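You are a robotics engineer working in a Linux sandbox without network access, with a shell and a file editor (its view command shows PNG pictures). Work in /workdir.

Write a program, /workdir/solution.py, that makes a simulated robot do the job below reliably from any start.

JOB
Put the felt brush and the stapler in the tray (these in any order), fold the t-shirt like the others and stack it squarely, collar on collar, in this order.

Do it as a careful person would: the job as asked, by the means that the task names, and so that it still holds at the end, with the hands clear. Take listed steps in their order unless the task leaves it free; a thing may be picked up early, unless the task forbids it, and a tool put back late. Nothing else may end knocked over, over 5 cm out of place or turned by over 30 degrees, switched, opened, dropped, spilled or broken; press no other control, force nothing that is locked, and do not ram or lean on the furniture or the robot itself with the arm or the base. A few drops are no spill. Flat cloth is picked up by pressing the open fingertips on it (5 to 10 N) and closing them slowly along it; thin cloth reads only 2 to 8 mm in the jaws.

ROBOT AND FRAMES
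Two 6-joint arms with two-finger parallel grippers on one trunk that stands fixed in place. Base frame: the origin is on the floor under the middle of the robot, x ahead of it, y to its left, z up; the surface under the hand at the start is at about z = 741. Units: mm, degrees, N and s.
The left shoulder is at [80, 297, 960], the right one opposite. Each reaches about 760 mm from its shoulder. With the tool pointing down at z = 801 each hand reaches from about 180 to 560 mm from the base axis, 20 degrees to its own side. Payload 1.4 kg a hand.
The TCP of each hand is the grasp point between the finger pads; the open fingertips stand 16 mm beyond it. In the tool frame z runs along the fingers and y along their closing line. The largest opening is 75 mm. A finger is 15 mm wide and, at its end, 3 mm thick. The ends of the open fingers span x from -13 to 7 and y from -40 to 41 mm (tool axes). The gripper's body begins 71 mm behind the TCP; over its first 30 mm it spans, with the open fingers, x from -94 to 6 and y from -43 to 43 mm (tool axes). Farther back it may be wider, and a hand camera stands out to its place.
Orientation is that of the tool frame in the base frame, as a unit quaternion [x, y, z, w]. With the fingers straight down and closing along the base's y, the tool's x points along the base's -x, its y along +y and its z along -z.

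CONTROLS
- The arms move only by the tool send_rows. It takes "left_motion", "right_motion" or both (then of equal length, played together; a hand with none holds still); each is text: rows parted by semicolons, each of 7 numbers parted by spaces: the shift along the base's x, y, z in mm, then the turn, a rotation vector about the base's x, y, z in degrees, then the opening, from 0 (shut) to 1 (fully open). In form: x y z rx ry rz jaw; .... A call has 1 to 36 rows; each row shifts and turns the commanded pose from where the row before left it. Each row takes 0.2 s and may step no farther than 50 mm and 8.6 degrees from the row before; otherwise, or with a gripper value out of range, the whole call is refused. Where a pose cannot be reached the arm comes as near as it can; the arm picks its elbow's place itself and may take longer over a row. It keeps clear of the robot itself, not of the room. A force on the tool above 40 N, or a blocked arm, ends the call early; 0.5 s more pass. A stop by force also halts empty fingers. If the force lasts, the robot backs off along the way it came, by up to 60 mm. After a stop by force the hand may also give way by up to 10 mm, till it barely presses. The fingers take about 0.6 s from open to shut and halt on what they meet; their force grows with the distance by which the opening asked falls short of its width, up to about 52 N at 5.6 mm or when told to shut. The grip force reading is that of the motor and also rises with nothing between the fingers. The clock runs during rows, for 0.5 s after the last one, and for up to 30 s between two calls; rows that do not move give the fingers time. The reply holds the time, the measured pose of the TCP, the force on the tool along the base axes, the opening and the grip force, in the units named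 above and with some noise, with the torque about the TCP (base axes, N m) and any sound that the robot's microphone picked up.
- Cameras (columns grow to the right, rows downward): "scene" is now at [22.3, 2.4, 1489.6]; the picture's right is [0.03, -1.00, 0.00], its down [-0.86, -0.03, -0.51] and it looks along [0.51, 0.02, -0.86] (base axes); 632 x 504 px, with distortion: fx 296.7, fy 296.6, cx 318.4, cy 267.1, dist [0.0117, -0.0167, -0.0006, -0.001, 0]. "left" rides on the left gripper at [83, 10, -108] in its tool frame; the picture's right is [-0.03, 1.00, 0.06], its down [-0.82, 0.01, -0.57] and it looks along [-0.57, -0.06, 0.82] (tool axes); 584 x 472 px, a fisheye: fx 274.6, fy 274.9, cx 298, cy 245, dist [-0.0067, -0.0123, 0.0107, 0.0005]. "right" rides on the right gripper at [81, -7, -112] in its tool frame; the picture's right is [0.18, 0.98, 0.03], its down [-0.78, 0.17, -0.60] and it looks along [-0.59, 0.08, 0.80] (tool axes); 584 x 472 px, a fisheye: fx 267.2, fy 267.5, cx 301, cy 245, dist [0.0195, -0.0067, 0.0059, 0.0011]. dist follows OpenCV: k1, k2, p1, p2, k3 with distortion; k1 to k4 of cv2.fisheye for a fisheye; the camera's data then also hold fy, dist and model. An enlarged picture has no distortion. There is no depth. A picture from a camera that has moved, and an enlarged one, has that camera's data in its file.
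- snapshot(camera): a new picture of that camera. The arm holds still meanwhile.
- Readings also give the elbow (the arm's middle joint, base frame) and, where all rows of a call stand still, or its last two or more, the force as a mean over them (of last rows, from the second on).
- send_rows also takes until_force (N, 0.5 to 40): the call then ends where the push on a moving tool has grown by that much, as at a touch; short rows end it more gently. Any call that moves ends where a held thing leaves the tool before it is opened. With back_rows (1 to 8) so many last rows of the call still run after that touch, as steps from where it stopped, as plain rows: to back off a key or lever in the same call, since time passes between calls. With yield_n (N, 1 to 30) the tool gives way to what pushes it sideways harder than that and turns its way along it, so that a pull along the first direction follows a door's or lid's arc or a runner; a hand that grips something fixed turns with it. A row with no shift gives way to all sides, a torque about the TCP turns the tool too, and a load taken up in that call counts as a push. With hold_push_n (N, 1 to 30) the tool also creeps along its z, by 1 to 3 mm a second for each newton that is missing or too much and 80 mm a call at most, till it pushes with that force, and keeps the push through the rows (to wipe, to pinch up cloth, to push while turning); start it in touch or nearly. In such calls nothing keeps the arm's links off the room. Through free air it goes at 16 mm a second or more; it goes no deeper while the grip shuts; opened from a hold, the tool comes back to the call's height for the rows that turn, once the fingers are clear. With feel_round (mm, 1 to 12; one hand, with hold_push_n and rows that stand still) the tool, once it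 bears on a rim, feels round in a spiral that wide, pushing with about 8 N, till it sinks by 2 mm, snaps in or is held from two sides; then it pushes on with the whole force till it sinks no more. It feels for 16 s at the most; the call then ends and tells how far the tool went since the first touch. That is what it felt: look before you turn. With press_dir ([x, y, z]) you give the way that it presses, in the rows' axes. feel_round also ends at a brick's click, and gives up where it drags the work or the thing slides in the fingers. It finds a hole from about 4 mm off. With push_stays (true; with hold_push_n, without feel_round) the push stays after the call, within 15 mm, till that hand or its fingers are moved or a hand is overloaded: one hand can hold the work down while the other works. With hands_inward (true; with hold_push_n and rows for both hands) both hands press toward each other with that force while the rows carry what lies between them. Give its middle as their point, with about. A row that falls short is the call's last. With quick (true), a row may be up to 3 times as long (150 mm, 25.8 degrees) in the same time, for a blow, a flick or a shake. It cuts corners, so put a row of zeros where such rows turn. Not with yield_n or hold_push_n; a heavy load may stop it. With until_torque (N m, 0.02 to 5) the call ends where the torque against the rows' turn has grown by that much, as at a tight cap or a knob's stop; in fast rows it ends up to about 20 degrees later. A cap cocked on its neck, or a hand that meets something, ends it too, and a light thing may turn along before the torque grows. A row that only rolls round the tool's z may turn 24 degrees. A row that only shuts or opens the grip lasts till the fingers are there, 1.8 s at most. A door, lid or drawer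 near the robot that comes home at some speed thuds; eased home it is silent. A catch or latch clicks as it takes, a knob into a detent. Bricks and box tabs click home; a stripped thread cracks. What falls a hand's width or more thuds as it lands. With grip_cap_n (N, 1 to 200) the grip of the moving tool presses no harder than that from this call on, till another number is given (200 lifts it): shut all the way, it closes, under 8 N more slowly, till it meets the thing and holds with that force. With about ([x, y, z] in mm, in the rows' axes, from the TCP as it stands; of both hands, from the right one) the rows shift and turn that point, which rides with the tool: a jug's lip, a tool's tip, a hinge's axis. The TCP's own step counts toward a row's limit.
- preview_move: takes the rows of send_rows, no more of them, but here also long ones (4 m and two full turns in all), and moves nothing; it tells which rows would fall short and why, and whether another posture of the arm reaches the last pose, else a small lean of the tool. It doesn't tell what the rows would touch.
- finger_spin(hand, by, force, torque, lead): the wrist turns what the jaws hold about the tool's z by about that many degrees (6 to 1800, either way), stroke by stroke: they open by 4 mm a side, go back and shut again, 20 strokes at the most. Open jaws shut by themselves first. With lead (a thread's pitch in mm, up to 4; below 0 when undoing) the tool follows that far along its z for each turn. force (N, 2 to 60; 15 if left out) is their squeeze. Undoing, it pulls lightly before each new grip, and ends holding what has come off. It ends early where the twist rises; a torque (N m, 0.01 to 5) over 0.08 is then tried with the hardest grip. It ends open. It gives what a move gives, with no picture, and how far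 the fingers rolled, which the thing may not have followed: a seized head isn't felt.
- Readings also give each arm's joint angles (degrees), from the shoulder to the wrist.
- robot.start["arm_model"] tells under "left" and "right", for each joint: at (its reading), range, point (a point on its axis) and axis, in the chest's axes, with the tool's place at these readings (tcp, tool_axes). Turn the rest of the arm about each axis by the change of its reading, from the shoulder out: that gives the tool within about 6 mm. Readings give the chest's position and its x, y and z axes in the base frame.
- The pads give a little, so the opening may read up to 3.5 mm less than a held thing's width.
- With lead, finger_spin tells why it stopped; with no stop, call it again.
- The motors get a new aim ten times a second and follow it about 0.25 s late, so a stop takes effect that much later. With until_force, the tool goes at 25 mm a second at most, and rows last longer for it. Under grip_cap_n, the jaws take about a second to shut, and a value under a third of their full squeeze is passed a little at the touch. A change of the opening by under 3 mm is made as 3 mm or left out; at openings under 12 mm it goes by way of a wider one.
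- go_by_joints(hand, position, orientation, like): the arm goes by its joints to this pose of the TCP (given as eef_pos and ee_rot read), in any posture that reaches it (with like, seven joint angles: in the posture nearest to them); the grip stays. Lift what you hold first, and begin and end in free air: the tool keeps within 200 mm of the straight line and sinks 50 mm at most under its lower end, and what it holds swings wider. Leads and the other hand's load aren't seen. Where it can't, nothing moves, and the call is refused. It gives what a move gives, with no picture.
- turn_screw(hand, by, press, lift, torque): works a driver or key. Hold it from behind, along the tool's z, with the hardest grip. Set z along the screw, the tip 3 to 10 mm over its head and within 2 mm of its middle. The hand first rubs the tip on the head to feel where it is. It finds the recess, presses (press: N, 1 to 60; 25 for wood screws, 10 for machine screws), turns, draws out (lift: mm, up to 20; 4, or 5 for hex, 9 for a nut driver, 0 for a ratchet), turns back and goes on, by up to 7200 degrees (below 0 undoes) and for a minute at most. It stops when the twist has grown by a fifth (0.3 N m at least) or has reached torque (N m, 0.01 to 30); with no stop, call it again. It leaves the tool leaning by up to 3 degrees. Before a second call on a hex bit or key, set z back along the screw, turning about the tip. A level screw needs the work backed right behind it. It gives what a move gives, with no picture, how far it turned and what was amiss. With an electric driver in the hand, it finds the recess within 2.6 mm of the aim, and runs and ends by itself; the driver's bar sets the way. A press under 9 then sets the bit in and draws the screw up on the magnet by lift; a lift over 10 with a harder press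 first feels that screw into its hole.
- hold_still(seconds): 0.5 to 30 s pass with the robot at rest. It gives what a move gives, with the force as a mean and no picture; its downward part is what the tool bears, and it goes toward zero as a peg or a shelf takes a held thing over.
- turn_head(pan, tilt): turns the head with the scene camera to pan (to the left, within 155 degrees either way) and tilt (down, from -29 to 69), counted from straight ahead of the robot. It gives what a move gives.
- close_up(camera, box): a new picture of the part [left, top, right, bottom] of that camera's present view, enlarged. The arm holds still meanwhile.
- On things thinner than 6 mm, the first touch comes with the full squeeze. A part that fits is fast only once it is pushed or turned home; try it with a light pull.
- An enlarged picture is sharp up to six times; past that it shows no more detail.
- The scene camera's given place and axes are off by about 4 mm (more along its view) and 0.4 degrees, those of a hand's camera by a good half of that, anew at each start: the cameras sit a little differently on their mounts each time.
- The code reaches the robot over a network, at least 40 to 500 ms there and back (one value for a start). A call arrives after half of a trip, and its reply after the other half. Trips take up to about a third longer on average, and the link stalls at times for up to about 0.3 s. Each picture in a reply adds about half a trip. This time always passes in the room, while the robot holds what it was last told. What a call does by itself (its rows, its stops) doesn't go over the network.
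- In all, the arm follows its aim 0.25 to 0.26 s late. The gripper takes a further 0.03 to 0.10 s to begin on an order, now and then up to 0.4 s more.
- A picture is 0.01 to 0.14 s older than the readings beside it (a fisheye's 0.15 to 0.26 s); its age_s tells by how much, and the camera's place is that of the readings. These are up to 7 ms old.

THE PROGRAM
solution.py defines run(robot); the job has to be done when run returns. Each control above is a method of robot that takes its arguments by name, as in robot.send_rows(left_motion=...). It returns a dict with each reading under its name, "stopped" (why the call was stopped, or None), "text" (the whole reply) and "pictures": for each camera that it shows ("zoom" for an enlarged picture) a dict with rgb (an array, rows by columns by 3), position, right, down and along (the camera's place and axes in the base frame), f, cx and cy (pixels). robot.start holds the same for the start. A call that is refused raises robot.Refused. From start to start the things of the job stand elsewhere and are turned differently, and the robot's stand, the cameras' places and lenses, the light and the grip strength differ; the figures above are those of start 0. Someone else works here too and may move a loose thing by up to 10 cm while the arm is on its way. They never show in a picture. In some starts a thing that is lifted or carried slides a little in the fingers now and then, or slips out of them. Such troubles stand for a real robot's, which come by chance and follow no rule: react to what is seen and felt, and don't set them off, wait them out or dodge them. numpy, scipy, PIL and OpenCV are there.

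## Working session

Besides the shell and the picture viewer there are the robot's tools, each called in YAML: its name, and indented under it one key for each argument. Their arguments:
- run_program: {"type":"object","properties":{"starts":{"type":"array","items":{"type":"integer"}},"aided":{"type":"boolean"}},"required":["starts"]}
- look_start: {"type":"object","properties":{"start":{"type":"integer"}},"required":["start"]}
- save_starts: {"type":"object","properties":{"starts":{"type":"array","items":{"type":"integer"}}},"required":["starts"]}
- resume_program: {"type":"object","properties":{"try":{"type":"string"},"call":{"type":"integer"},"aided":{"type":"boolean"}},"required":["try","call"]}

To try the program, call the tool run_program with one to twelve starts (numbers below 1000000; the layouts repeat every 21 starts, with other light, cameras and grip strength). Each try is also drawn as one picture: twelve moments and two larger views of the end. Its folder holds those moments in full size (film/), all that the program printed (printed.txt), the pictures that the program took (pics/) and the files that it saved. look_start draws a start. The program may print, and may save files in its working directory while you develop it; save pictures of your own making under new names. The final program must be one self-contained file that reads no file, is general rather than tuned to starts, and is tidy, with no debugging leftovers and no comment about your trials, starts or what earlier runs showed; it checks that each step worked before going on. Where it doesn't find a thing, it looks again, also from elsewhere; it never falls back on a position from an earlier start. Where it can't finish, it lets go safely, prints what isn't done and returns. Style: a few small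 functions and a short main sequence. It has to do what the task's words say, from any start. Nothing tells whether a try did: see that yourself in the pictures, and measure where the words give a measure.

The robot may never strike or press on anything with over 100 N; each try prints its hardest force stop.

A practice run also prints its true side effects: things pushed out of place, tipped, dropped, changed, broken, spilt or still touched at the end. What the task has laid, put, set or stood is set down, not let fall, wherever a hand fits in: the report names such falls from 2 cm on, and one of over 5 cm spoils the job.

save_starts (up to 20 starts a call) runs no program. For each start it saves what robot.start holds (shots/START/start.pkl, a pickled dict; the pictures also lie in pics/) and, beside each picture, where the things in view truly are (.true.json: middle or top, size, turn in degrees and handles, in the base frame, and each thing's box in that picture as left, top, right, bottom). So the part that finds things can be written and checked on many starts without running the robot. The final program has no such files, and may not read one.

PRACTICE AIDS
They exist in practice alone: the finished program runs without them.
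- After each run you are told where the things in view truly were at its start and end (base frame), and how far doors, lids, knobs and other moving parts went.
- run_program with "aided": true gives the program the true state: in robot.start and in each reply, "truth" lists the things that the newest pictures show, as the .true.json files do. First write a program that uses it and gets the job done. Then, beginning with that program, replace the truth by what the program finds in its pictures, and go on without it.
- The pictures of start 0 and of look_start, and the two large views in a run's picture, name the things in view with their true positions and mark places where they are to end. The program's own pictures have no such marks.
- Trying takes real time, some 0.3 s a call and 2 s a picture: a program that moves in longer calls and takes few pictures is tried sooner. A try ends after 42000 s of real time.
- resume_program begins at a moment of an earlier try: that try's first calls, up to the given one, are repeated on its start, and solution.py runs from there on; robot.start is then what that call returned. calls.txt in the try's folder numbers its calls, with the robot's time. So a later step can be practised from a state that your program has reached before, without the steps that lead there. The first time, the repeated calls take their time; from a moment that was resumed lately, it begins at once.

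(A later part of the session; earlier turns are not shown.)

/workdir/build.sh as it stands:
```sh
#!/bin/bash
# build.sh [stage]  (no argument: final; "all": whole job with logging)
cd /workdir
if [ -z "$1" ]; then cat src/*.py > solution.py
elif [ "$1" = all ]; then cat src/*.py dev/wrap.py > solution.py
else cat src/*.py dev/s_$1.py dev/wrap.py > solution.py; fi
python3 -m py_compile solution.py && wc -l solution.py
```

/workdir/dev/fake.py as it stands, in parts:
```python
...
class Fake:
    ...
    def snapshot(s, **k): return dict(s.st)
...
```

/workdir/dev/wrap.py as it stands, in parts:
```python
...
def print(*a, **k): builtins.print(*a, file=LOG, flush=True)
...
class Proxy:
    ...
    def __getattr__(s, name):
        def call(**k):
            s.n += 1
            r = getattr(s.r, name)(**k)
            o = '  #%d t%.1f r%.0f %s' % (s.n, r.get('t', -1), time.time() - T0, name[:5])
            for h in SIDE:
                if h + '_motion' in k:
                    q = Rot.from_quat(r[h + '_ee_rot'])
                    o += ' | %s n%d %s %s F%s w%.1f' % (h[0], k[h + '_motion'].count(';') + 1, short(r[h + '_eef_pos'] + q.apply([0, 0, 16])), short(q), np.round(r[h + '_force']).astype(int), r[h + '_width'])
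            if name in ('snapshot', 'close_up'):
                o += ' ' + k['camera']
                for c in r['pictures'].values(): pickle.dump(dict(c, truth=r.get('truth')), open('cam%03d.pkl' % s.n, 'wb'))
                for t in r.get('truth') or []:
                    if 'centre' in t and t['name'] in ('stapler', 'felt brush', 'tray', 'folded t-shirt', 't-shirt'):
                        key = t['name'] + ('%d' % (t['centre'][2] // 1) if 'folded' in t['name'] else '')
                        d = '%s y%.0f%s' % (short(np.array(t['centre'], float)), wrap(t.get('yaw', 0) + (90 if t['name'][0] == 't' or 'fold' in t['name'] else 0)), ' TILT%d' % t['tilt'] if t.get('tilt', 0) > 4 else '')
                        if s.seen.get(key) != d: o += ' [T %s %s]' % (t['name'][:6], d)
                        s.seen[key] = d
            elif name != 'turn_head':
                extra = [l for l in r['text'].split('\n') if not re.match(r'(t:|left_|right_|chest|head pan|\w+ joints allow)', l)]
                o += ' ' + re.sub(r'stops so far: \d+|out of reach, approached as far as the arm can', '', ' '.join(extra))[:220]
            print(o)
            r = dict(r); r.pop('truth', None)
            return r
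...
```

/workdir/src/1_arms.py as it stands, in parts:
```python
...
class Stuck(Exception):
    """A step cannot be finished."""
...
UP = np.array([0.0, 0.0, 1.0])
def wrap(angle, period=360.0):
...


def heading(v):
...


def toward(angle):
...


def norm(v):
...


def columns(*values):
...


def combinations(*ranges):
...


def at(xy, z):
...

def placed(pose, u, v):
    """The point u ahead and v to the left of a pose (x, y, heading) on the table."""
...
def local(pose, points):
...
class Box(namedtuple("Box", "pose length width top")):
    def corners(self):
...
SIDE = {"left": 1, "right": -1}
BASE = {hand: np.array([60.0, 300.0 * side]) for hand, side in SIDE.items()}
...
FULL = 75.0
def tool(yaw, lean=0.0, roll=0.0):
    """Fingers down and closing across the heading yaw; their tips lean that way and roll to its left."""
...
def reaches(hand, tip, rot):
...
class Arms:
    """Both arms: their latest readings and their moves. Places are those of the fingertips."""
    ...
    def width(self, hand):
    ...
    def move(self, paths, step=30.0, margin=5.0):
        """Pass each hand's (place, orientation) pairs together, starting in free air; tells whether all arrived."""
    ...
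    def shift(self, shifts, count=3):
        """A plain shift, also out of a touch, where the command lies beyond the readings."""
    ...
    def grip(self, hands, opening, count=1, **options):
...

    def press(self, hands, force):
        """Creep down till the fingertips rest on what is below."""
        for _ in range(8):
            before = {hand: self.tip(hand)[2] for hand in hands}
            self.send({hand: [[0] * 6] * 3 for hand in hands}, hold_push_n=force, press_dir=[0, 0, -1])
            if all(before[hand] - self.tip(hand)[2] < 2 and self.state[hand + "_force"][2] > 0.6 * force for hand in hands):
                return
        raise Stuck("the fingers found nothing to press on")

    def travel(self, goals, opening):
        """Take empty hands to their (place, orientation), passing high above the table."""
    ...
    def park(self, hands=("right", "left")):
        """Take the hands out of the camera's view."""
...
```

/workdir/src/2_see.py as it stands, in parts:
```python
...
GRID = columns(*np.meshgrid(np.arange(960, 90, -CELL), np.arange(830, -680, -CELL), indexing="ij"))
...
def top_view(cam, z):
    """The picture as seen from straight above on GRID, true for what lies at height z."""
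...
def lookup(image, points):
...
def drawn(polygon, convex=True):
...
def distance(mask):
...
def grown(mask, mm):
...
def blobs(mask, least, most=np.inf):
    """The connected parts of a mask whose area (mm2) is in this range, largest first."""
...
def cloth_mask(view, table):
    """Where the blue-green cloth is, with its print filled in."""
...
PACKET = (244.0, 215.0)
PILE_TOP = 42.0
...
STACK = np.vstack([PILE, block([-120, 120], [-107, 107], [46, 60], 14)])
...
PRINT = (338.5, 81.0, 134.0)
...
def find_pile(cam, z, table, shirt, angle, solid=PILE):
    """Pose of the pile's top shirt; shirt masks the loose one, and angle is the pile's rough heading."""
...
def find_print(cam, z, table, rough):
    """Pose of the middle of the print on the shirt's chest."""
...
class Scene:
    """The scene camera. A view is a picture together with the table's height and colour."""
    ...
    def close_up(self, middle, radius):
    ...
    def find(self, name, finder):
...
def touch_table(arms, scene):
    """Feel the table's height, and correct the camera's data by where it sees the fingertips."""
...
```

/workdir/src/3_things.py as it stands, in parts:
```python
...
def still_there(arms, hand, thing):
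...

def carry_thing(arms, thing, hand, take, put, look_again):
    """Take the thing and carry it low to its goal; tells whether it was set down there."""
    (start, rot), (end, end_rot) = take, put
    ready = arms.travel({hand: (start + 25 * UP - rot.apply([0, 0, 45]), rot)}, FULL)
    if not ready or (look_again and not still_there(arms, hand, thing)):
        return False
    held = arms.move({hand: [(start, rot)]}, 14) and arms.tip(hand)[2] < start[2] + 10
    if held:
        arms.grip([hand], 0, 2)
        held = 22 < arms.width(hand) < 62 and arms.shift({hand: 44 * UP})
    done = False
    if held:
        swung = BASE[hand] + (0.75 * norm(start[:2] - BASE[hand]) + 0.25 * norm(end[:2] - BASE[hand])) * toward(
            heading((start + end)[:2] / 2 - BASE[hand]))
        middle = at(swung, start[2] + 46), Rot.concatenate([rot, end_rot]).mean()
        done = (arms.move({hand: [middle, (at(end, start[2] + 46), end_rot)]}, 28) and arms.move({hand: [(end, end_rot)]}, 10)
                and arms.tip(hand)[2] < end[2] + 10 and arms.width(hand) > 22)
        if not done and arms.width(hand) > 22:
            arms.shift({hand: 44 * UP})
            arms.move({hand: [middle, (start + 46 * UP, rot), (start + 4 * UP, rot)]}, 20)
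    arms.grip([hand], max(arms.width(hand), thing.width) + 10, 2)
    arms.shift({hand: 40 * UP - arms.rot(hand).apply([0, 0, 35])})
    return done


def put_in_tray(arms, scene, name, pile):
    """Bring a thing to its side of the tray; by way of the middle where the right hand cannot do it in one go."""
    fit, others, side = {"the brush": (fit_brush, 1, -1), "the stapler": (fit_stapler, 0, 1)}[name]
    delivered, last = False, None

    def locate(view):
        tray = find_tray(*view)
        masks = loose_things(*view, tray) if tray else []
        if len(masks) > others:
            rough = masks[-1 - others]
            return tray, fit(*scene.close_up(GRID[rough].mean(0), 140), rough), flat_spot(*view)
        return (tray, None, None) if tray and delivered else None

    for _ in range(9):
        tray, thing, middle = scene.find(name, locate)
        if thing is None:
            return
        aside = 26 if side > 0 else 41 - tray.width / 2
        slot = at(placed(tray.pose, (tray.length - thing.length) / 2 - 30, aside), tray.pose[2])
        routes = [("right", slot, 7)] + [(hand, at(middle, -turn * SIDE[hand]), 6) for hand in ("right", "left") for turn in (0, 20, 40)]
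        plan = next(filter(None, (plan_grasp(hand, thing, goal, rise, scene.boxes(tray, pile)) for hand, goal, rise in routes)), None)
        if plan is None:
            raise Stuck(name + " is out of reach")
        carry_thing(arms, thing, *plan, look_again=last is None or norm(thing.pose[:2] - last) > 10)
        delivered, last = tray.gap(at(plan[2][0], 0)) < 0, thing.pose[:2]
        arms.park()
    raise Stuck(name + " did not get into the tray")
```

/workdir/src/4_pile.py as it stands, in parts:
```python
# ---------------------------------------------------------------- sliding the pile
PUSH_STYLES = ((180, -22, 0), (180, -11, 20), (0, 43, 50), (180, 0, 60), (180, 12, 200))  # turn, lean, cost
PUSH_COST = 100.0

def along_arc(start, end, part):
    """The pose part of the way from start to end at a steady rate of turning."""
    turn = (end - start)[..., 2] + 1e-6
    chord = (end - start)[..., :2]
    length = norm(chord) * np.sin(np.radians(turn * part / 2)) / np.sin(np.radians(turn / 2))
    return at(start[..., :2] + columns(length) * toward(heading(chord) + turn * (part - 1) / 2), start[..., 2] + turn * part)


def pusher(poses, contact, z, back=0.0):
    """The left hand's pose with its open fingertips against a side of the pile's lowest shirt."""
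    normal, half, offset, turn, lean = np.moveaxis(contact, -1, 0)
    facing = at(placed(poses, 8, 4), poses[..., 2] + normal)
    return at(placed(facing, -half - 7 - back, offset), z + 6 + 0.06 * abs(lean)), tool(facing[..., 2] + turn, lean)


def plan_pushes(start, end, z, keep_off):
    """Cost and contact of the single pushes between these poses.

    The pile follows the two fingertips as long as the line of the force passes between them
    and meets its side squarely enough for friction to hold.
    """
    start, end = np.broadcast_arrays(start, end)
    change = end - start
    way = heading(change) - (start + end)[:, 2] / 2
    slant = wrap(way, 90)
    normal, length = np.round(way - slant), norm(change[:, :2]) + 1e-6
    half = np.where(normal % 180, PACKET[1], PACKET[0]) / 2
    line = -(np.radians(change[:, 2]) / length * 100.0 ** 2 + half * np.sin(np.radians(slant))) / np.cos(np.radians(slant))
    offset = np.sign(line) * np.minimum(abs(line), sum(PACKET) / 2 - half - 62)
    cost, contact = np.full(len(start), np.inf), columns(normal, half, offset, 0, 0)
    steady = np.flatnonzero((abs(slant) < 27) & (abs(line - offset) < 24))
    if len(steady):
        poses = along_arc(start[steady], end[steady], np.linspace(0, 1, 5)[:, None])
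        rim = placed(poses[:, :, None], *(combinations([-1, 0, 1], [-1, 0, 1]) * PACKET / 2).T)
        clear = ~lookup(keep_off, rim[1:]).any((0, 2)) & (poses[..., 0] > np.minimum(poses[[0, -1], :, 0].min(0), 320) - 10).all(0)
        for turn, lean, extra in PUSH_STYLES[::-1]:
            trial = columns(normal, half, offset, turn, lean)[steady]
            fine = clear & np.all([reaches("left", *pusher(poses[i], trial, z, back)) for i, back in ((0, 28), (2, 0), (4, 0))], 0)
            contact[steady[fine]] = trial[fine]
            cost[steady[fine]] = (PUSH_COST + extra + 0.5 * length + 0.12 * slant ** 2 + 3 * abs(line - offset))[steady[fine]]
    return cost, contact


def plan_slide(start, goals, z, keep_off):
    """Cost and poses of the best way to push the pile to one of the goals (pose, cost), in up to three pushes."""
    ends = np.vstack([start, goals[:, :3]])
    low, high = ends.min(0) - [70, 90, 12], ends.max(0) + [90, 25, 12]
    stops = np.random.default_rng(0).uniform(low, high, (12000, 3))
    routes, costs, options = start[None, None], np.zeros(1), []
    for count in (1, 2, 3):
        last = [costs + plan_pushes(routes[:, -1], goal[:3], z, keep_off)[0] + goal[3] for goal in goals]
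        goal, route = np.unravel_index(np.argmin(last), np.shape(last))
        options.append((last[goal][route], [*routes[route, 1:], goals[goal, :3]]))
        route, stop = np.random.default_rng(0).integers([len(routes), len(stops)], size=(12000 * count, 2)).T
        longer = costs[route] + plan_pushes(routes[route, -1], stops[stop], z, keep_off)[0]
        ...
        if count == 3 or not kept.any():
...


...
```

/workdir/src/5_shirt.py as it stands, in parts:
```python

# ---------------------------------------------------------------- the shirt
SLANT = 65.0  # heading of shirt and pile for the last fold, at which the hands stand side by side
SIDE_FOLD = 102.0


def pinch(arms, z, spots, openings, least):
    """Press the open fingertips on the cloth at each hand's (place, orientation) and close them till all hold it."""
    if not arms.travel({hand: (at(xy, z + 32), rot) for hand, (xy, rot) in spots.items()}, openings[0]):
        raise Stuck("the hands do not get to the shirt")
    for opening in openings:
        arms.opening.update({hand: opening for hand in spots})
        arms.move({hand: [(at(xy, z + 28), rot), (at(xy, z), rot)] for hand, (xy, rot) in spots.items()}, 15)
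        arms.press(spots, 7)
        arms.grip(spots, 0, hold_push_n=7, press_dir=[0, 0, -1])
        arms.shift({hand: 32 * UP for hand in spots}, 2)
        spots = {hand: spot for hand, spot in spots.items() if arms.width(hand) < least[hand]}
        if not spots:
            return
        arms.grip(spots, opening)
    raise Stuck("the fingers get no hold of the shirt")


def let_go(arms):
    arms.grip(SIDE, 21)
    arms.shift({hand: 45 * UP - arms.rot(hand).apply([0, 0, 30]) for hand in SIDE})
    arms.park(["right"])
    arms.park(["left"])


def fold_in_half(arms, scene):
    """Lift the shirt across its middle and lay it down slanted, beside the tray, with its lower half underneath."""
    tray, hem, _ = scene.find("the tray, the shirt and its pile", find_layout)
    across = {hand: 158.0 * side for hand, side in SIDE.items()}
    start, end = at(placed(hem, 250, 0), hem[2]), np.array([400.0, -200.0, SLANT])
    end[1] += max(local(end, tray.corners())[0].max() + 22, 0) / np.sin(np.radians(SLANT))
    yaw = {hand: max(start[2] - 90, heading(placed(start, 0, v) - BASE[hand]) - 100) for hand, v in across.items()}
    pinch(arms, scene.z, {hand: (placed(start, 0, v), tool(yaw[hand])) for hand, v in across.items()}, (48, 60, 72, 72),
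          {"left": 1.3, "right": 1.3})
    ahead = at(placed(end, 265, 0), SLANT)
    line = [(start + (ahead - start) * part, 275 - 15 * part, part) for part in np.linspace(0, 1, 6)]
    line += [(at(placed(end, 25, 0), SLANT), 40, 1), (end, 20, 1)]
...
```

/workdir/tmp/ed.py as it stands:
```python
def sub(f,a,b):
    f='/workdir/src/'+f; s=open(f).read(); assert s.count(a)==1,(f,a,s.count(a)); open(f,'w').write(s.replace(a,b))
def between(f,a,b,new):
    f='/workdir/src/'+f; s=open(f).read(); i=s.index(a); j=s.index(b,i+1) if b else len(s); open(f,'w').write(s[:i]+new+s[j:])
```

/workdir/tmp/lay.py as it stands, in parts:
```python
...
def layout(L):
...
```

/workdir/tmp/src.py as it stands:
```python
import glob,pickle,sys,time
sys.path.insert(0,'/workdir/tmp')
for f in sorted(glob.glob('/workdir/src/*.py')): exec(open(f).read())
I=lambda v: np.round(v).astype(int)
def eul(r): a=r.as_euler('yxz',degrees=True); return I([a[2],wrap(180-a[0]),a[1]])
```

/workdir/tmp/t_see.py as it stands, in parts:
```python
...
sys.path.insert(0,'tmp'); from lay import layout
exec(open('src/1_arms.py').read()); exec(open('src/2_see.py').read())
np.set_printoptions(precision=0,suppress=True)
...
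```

```bash
cd /workdir && python3 - <<'EOF'
exec(open('/workdir/tmp/ed.py').read())
between('3_things.py','def carry_thing','def put_in_tray','''def carry_thing(arms, thing, hand, take, put, look_again):
    """Take the thing and carry it low to its goal; where that fails it is brought back."""
    (start, rot), (end, end_rot) = take, put
    swung = BASE[hand] + (0.75 * norm(start[:2] - BASE[hand]) + 0.25 * norm(end[:2] - BASE[hand])) * toward(
        heading((start + end)[:2] / 2 - BASE[hand]))
    way = [(at(p, start[2] + 44), r) for p, r in (take, (swung, Rot.concatenate([rot, end_rot]).mean()), put)]
    ready = arms.travel({hand: (start + 25 * UP - rot.apply([0, 0, 45]), rot)}, FULL)
    if not ready or (look_again and not still_there(arms, hand, thing)):
        return
    if arms.move({hand: [take]}, 14) and arms.tip(hand)[2] < start[2] + 10:
        arms.grip([hand], 0, 2)
    if 22 < arms.width(hand) < 62:
        arms.shift({hand: 40 * UP})
        there = arms.move({hand: way}, 28) and arms.move({hand: [put]}, 10) and arms.tip(hand)[2] < end[2] + 16
        if not there and arms.width(hand) > 22:
            arms.shift({hand: 40 * UP})
            arms.move({hand: [*way[::-1], take]}, 20)
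    arms.grip([hand], max(arms.width(hand), thing.width) + 10, 2)
    arms.shift({hand: 75 * UP})


''')
sub('3_things.py','''        slot = at(placed(tray.pose, (tray.length - thing.length) / 2 - 30, aside), tray.pose[2])
        routes = [("right", slot, 7)] + [(hand, at(middle, -turn * SIDE[hand]), 6) for hand in ("right", "left") for turn in (0, 20, 40)]
''','''        routes = [("right", at(placed(tray.pose, u * (tray.length - thing.length), aside), tray.pose[2]), 5) for u in (0.05, 0.2)]
        routes += [(hand, at(middle, -turn * SIDE[hand]), 3) for hand in ("right", "left") for turn in (0, 20, 40)]
''')
between('4_pile.py','PUSH_STYLES =','def along_arc','''# The hand's turn, lean and roll, and their cost. Fingers that lean outward would catch what lies on the pile.
PUSH_STYLES = [(turn, lean, roll, cost + 15 * abs(roll)) for roll in (0, 8, -8)
               for turn, lean, cost in ((180, -22, 0), (180, -11, 20), (0, 46, 50), (180, 0, 60), (180, 12, 200))]
PUSH_COST = 100.0
RUN_UP = 45.0


''')
between('4_pile.py','def pusher','def plan_slide','''def pusher(poses, contact, z, back=0.0):
    """The left hand's pose with its open fingertips against a side of the pile's lowest shirt."""
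    normal, half, offset, turn, lean, roll = np.moveaxis(contact, -1, 0)
    facing = at(placed(poses, 8, 4), poses[..., 2] + normal)
    tip = placed(facing, np.minimum(0.4 * abs(lean), 9) - half - 5 - back, offset)
    return at(tip, z + 7 + 0.06 * abs(lean) + 0.4 * abs(roll)), tool(facing[..., 2] + turn, lean, roll)


def plan_pushes(start, end, z, keep_off, styles):
    """Cost and contact of the single pushes between these poses.

    The pile follows the two fingertips as long as the line of the force passes between them
    and meets its side squarely enough for friction to hold.
    """
    start, end = np.broadcast_arrays(start, end)
    change = end - start
    way = heading(change) - (start + end)[:, 2] / 2
    slant = wrap(way, 90)
    normal, length = np.round(way - slant), norm(change[:, :2]) + 1e-6
    half = np.where(normal % 180, PACKET[1], PACKET[0]) / 2
    line = -(np.radians(change[:, 2]) / length * 100.0 ** 2 + half * np.sin(np.radians(slant))) / np.cos(np.radians(slant))
    offset = np.sign(line) * np.minimum(abs(line), sum(PACKET) / 2 - half - 76)
    cost, contact = np.full(len(start), np.inf), columns(normal, half, offset, 0, 0, 0)
    waiting = np.flatnonzero((abs(slant) < 25) & (abs(line - offset) < 24))
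    poses = along_arc(start[waiting], end[waiting], np.linspace(0, 1, 5)[:, None])
    rim = placed(poses[1:, :, None], *(combinations([-1, 0, 1], [-1, 0, 1]) * PACKET / 2).T)
    waiting = waiting[~lookup(keep_off, rim).any((0, 2)) & (poses[..., 0] > np.minimum(poses[[0, -1], :, 0].min(0), 320) - 10).all(0)]
    for *style, extra in sorted(styles, key=lambda style: style[3]):
        contact[waiting, 3:], fine = style, waiting
        for part, back in ((0, 20), (0.5, 0), (1, 0), (1, 25)):
            if len(fine):
                fine = fine[reaches("left", *pusher(along_arc(start[fine], end[fine], part), contact[fine], z, back))]
        cost[fine], waiting = PUSH_COST + extra, np.setdiff1d(waiting, fine)
    return cost + 0.5 * length + 0.12 * slant ** 2 + 3 * abs(line - offset), contact


''')
between('4_pile.py','def plan_slide',None,'''def plan_slide(start, goals, *setting):
    """Cost and poses of the best way to push the pile to one of the goals (pose, cost), in up to three pushes."""
    ends, dice = np.vstack([start, goals[:, :3]]), np.random.default_rng(0)
    low, high = ends.min(0) - [70, 90, 12], ends.max(0) + [90, 25, 12]
    routes, costs, options = start[None, None], np.zeros(1), []
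    while len(routes) and len(options) < 3:
        last = [costs + plan_pushes(routes[:, -1], goal[:3], *setting)[0] + goal[3] for goal in goals]
        goal, route = np.unravel_index(np.argmin(last), np.shape(last))
        options.append((last[goal][route], [*routes[route, 1:], goals[goal, :3]]))
        route, stops = dice.integers(len(routes), size=20000), dice.uniform(low, high, (20000, 1, 3))
        costs = costs[route] + plan_pushes(routes[route, -1], stops[:, 0], *setting)[0]
        kept = costs < min(option[0] for option in options) - PUSH_COST
        routes, costs = np.hstack([routes[route], stops])[kept], costs[kept]
    return min(options, key=lambda option: option[0])


def push_pile(arms, start, end, z, *setting):
    contact = plan_pushes(start, end[None], z, *setting)[1][0]
    tip, rot = pusher(start, contact, z, RUN_UP)
    if arms.travel({"left": (tip + 30 * UP, rot)}, FULL):
        arms.move({"left": [(tip, rot)] + [pusher(along_arc(start, end, part), contact, z) for part in np.linspace(0, 1, 7)]}, 16)
        arms.move({"left": [(arms.tip("left") + at(-30 * toward(end[2] + contact[0]), 8), arms.rot("left"))]})
    arms.park(["left"])


def slide_pile(arms, scene, pose, goals, locate, *setting):
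    """Push the pile till it is near one of the goals; gives its pose and how far that is from the goal."""
    for count in range(8):
        off = norm((goals[:, :3] - pose) * [1, 1, 1.5]).min()
        cost, route = plan_slide(pose, goals, scene.z, *setting) if off > 6 + 3 * count and count < 7 else (np.inf, [])
        if cost == np.inf:
            return pose, off
        push_pile(arms, pose, route[0], scene.z, *setting)
        pose = scene.find("the pile", lambda view: locate(view, route[0][2]))
''')
open('src/5_shirt.py','w').write('''

# ---------------------------------------------------------------- the shirt
SLANT = 62.0  # heading of shirt and pile for the last fold, at which the hands stand side by side
CROSS_FOLD = 244.0  # from the hem
SIDE_FOLD = 102.0  # from the middle


def pinch(arms, z, spots, openings, least):
    """Press the open fingertips on the cloth at each hand's (place, orientation) and close them till all hold it."""
    if not arms.travel({hand: (at(xy, z + 32), rot) for hand, (xy, rot) in spots.items()}, openings[0]):
        raise Stuck("the hands do not get to the shirt")
    for opening in openings:
        arms.opening.update({hand: opening for hand in spots})
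        arms.move({hand: [(at(xy, z + 28), rot), (at(xy, z), rot)] for hand, (xy, rot) in spots.items()}, 15)
        arms.press(spots, 7)
        arms.grip(spots, 0, hold_push_n=7, press_dir=[0, 0, -1])
        arms.shift({hand: 40 * UP for hand in spots}, 2)
        spots = {hand: spot for hand, spot in spots.items() if arms.width(hand) < least[hand]}
        if not spots:
            return
        arms.grip(spots, opening)
    raise Stuck("the fingers get no hold of the shirt")


def carry_shirt(arms, paths, step):
    if not arms.move(paths, step, 14) or min(arms.width(hand) for hand in SIDE) < 0.8:
        raise Stuck("the shirt could not be carried to its place")


def let_go(arms):
    arms.grip(SIDE, 21)
    for hand in ("right", "left"):
        arms.move({hand: [(arms.tip(hand) + 45 * UP - arms.rot(hand).apply([0, 0, 20]), arms.rot(hand))]})
        arms.park([hand])


def fold_in_half(arms, scene):
    """Lift the shirt across its middle and lay it down slanted, beside the tray, with its lower half underneath."""
    tray, hem, _ = scene.find("the tray, the shirt and its pile", find_layout)
    across = {hand: 158.0 * side for hand, side in SIDE.items()}
    start, end = at(placed(hem, CROSS_FOLD, 0), hem[2]), np.array([402.0, -190.0, SLANT])
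    end[1] += max(local(end, tray.corners())[0].max() + 15, 0) / np.sin(np.radians(SLANT))
    yaw = {hand: max(start[2] - 90, heading(placed(start, 0, v) - BASE[hand]) - 100) for hand, v in across.items()}
    pinch(arms, scene.z, {hand: (placed(start, 0, v), tool(yaw[hand])) for hand, v in across.items()}, (48, 60, 72, 72),
          {"left": 1.3, "right": 1.3})
    ahead = at(placed(end, 295, 0), SLANT)
    line = [(start + (ahead - start) * part, 280 - 20 * part, part) for part in np.linspace(0, 1, 6)]
    line += [(at(placed(end, 55, 0), SLANT), 40, 1), (end, 18, 1)]
    carry_shirt(arms, {hand: [(at(placed(pose, 0, v), scene.z + height), tool(yaw[hand] + (SLANT - 90 - yaw[hand]) * part))
                              for pose, height, part in line] for hand, v in across.items()}, 28)
    let_go(arms)
    return at(placed(end, 75, 0), SLANT)


def find_half(scene, rough):
    """The print's pose on the halved shirt, the shirt's mask, and how far it extends below and above the print."""
    def locate(view):
        chest = find_print(scene.close_up(rough, 190)[0], scene.z + 14, scene.table, rough)
        if chest is None:
            return None
        u, v = local(chest, GRID)
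        mask = blobs(cloth_mask(top_view(view[0], scene.z + 8), scene.table) & (abs(u - 45) < 165) & (abs(v) < 290), 0)[0]
        return chest, mask, np.percentile(u[mask & (abs(abs(v) - 80) < 30)], [0.5, 99.5])

    return scene.find("the halved shirt", locate)


def folding_places(half):
    """Poses of the pile beyond the halved shirt at which both hands can fold on it, each with a cost."""
    chest, _, (_, far) = half
    poses = combinations(np.arange(410, 441, 15), np.arange(225, 361, 15), SLANT + np.array([-5, 0, 5]))
    gap = np.min([local(chest, placed(poses, -PACKET[0] / 2, side * PACKET[1] / 2))[0] for side in (1, -1)], 0) - far
    return columns(*poses.T, 2 * abs(poses[:, 0] - 415) + 2 * gap)[(gap > min(20, gap.max() - 1)) & (gap < max(85, gap.min() + 1))]


def fold_onto_pile(arms, scene, half, pile):
    """Lift the halved shirt along one side fold; lay its other side on the pile, and the rest back over it."""
    chest, _, (near, far) = half
    along, lean = {"right": near + 22, "left": 446 - PRINT[0]}, {"right": 27, "left": -12}
    pinch(arms, scene.z + 5, {hand: (placed(chest, u, SIDE_FOLD), tool(chest[2], lean[hand])) for hand, u in along.items()},
          (44, 56, 68, 75), {"right": 2.5, "left": 3.3})
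    goal = at(placed(pile, -(near + far) / 2, 0), pile[2])
    lifting = [(chest, 40, 110, 0), (chest, 30, 360, 15), (goal, 72, 370, 15)]
    laying = [(goal, -140, 188, 0), (goal, -100, 195, 0), (goal, -45, 150, 8), (goal, 40, 70, 20), (goal, 88, 30, 20)]
    for line in (lifting, laying):
        carry_shirt(arms, {hand: [(at(placed(pose, u - 2 * SIDE[hand], v), scene.z + PILE_TOP + height), tool(pose[2], lean[hand], -roll))
                                  for pose, v, height, roll in line] for hand, u in along.items()}, 26)
        arms.rest(2)
    let_go(arms)


def fold_and_stack(arms, scene):
    home = scene.find("the tray, the shirt and its pile", find_layout)[2].pose
    half = find_half(scene, fold_in_half(arms, scene))
    shirt = grown(half[1], 6)

    def locate_pile(view, angle):
        return find_pile(*view, shirt, angle)

    pile = scene.find("the pile", lambda view: locate_pile(view, home[2]))
    pile, off = slide_pile(arms, scene, pile, folding_places(half), locate_pile, shirt, PUSH_STYLES)
    fold_onto_pile(arms, scene, half, pile)
    nothing = np.zeros_like(shirt)
    seen = scene.find("the pile", lambda view: find_pile(*view, nothing, pile[2], STACK))
    scene.close_up(pile, 200)

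    def locate_stack(view, angle):
        stack = find_pile(*view, nothing, angle, STACK)
        return None if stack is None else at(placed(stack, *local(seen, pile)), stack[2] + pile[2] - seen[2])

    goals = [*home, 0] + combinations([-14, -6], [-6, 6], [-4, 0, 4], [0])
    pile, off = slide_pile(arms, scene, pile, goals, locate_stack, nothing, [style for style in PUSH_STYLES if style[1] != 12])
    scene.close_up(pile, 200)


def run(robot):
    arms, scene = Arms(robot), Scene(robot)
    arms.park()
    touch_table(arms, scene)
    pile = scene.find("the tray, the shirt and its pile", find_layout)[2]
    put_in_tray(arms, scene, "the brush", pile)
    put_in_tray(arms, scene, "the stapler", pile)
    fold_and_stack(arms, scene)
''')
sub('1_arms.py','''    def press(''','''    def rest(self, seconds):
        self.state.update(self.robot.hold_still(seconds=seconds))

    def press(''')
s=open('dev/wrap.py').read()
s=s.replace("""            s.n += 1
""","""            if name == 'hold_still' and 'truth' in s.start and s.high:
                for i in range(3):
                    t = [t for t in s.r.snapshot(camera='scene')['truth'] if t['name'] == 't-shirt']; s.n += 2
                    if t: print('   HANG', t[0]['own_corners'][1:3])
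                    s.r.hold_still(seconds=0.5)
                s.snapshot(camera='scene')
            s.n += 1
""").replace("""                    q = Rot.from_quat""","""                    s.high = r[h + '_eef_pos'][2] > 1000
                    q = Rot.from_quat""").replace("""                        if s.seen.get""","""                        if 'corners' in t: d += ' top%d' % t['top_z']
                        if s.seen.get""")
open('dev/wrap.py','w').write(s)
EOF
cat > tmp/t_pile.py <<'EOF'
exec(open('tmp/src.py').read()); from lay import layout
for L in range(21):
    D=layout(L); z=740
    B=lambda t,da,l,w,h: Box(np.array([*t['centre'][:2],t['yaw']+da]),l,w,z+h)
    tray=B(D['tray'],90,D['tray']['size'][1],D['tray']['size'][0],30)
    pile=B(D['pile'],90,244,215,45) if 'pile' in D else Box(np.array([471,448,0.]),244,215,z+45)
    o=[L]; t0=time.time()
    end=np.array([402.,-190,SLANT]); end[1]+=max(local(end,tray.corners())[0].max()+15,0)/np.sin(np.radians(SLANT))
    chest=at(placed(end,72,0),SLANT); sh=drawn(placed(chest,*np.array([(-84,185),(-84,-185),(-30,-245),(165,-185),(165,185),(-30,245)]).T))
    G=folding_places((chest,sh,(-84,165))); o+=[I(pile.pose),len(G)]; ko=grown(sh,6)
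    a=pile.pose
    for goals,k,st in ((G,ko,PUSH_STYLES),([*pile.pose,0]+combinations([-14,-6],[-6,6],[-4,0,4],[0]),ko&False,[s for s in PUSH_STYLES if s[1]!=12])):
        o.append('|')
        for b in plan_slide(a,goals,z,k,st)[1]:
            c,ct=plan_pushes(a,b[None],z,k,st); o+=[I(b),'n%d s%d l%d r%d c%d'%(ct[0,0]%360,ct[0,2],ct[0,4],ct[0,5],min(c[0],9999))]; a=b
    print(*o,round(time.time()-t0,1))
EOF
python3 tmp/t_pile.py
```

```text
0 [331 526   5] 44 | [444 292  46] n270 s-27 l-11 r0 c250 [410 255  57] n180 s-30 l0 r0 c187 | [317 520   1] n90 s46 l0 r0 c334 7.8
1 [382 477  22] 45 | [446 344  56] n270 s-16 l-22 r0 c195 [410 255  67] n180 s-31 l0 r0 c220 | [438 353  47] n0 s-1 l-22 r0 c187 [376 471  18] n90 s46 l-11 r0 c189 5.8
2 [333 468   8] 45 | [437 312  52] n270 s-46 l-22 r0 c201 [410 285  57] n180 s-4 l0 r0 c189 | [319 462   4] n90 s46 l0 r0 c281 6.0
3 [426 479  -7] 45 | [432 339  48] n270 s-37 l0 r0 c268 [410 315  57] n180 s-31 l0 r0 c196 | [465 388  34] n0 s27 l46 r0 c202 [420 485  -3] n90 s44 l-11 r0 c183 4.9
4 [416 357   8] 45 | [434 274  46] n270 s-46 l-22 r0 c187 [410 255  57] n180 s-31 l0 r0 c210 | [436 303  40] n0 s27 l-22 r0 c146 [402 363  12] n90 s46 l-11 r0 c212 3.5
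5 [369 466  11] 45 | [441 306  47] n270 s-26 l-22 r0 c190 [410 270  57] n180 s-31 l0 r0 c189 | [434 313  41] n0 s31 l-22 r0 c142 [363 472   7] n90 s34 l-11 r0 c207 6.1
6 [405 501  -3] 45 | [412 312  29] n270 s-9 l0 r0 c268 [440 240  57] n270 s-24 l46 r0 c246 | [466 293  43] n0 s12 l-22 r0 c151 [399 495  -3] n90 s41 l0 r0 c266 6.6
7 [327 517  12] 44 | [444 303  51] n270 s-22 l-22 r0 c222 [410 255  57] n180 s-18 l0 r0 c189 | [313 511   8] n90 s46 l0 r0 c338 7.6
8 [354 572  -5] 45 | [360 468  20] n270 s-34 l0 r-8 c334 [410 315  57] n270 s-2 l-22 r0 c231 | [432 356  49] n0 s11 l-22 r0 c132 [348 566  -1] n90 s42 l-11 r0 c233 8.1
9 [398 513  20] 44 | [441 310  48] n270 s17 l-11 r0 c281 [410 270  57] n180 s-28 l0 r0 c185 | [436 312  42] n0 s31 l-22 r0 c139 [384 507  16] n90 s46 l-11 r0 c259 5.4
10 [414 384   3] 45 | [440 287  47] n270 s-46 l-22 r0 c200 [410 255  57] n180 s-27 l0 r0 c185 | [456 310  44] n0 s31 l-22 r0 c137 [400 390   7] n90 s46 l0 r0 c228 3.9
11 [406 369 -20] 45 | [391 253  24] n270 s-46 l-11 r0 c197 [365 319  45] n90 s-27 l-11 r0 c176 [425 240  57] n270 s4 l46 r0 c222 | [451 280  42] n0 s31 l-22 r0 c147 [392 375 -16] n90 s46 l0 r0 c300 3.1
12 [370 547  -3] 45 | [376 475  15] n270 s-41 l0 r0 c196 [410 315  57] n270 s0 l-22 r0 c252 | [431 354  49] n0 s13 l-22 r0 c130 [356 541  -3] n90 s46 l-11 r0 c224 7.6
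13 [417 454  -7] 45 | [440 279  43] n270 s-30 l-11 r0 c222 [410 255  57] n180 s-31 l0 r0 c219 | [466 320  46] n0 s27 l-22 r0 c143 [403 448  -3] n90 s46 l0 r0 c249 4.8
14 [471 448   0] 45 | [480 339  43] n270 s-39 l0 r0 c248 [410 240  62] n180 s-31 l12 r0 c361 | [432 296  58] n0 s-5 l-22 r0 c139 [486 401  21] n0 s5 l46 r0 c274 [465 454   4] n90 s36 l-22 r0 c137 3.4
15 [352 367  -8] 45 | [348 250   2] n270 s-17 l-22 r0 c158 [347 344  43] n90 s-38 l-22 r0 c205 [425 240  57] n270 s6 l46 r0 c236 | [338 373  -4] n90 s46 l0 r0 c271 3.2
16 [347 418 -20] 45 | [340 312  -1] n270 s-43 l-22 r0 c158 [343 405  42] n90 s-41 l-22 r0 c206 [410 315  57] n270 s0 l-22 r0 c174 | [430 299  53] n270 s35 l-22 r0 c114 [341 424 -16] n90 s46 l0 r0 c280 4.3
17 [257 479  -2] 45 | [411 286  41] n270 s-46 l-22 r0 c338 [440 240  57] n270 s-23 l46 r0 c208 | [387 181  45] n180 s31 l0 r0 c205 [251 473   2] n90 s20 l0 r0 c321 7.0
18 [494 483 -15] 45 | [470 315  36] n270 s-19 l12 r-8 c547 [410 255  57] n180 s-31 l12 r0 c366 | [492 365  21] n0 s15 l46 r0 c243 [480 477 -11] n90 s46 l-22 r0 c161 3.1
19 [321 465   0] 45 | [362 345  39] n270 s-46 l-22 r0 c183 [425 240  57] n270 s5 l46 r0 c245 | [315 459  -4] n90 s43 l0 r0 c282 6.1
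20 [313 334   7] 45 | [361 238  16] n270 s-44 l-22 r0 c181 [343 352  45] n90 s-5 l-22 r0 c212 [425 240  57] n270 s12 l46 r0 c245 | [336 339  15] n90 s44 l0 r0 c230 [299 328  11] n180 s11 l-11 r0 c140 3.2
```

```bash
cd /workdir && python3 - <<'EOF'
exec(open('/workdir/tmp/ed.py').read())
sub('4_pile.py','def plan_pushes(start, end, z, keep_off, styles):','def plan_pushes(start, end, z, room, styles):')
sub('4_pile.py','between these poses.\n','between these poses; room maps the distance to what must not be touched.\n')
sub('4_pile.py','~lookup(keep_off, rim).any((0, 2))','(lookup(room, rim) > 6).all((0, 2))')
sub('4_pile.py','''                fine = fine[reaches("left", *pusher(along_arc(start[fine], end[fine], part), contact[fine], z, back))]
''','''                tip, rot = pusher(along_arc(start[fine], end[fine], part), contact[fine], z, back)
                fine = fine[reaches("left", tip, rot) & (lookup(room, tip) > 50)]
''')
sub('5_shirt.py','locate_pile, shirt, PUSH','locate_pile, distance(half[1]), PUSH')
sub('5_shirt.py','locate_stack, nothing, [','locate_stack, distance(nothing), [')
EOF
sed -i 's/ko=grown(sh,6)/ko=distance(sh)/; s/ko&False/ko+999/' tmp/t_pile.py; python3 tmp/t_pile.py | grep -E "^(11|15|16|20) |9999"; ./build.sh all
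```

```text
11 [406 369 -20] 45 | [391 253  24] n270 s-46 l-11 r0 c197 [365 319  45] n90 s-27 l-11 r0 c176 [425 240  57] n270 s4 l46 r0 c222 | [451 280  42] n0 s31 l-22 r0 c147 [392 375 -16] n90 s46 l0 r0 c300 2.8
15 [352 367  -8] 45 | [372 251  10] n270 s-43 l-22 r0 c168 [323 362  55] n90 s-46 l-22 r0 c178 [425 240  57] n270 s28 l46 r0 c259 | [338 373  -4] n90 s46 l0 r0 c271 2.9
16 [347 418 -20] 45 | [340 312  -1] n270 s-43 l-22 r0 c158 [343 405  42] n90 s-41 l-22 r0 c206 [410 315  57] n270 s0 l-22 r0 c174 | [430 299  53] n270 s35 l-22 r0 c114 [341 424 -16] n90 s46 l0 r0 c280 3.7
20 [313 334   7] 45 | [357 252   5] n270 s-39 l-22 r0 c205 [340 358  48] n90 s-40 l-22 r0 c190 [425 240  57] n270 s21 l46 r0 c256 | [336 339  15] n90 s44 l0 r0 c230 [299 328  11] n180 s11 l-11 r0 c140 2.6
869 solution.py
```

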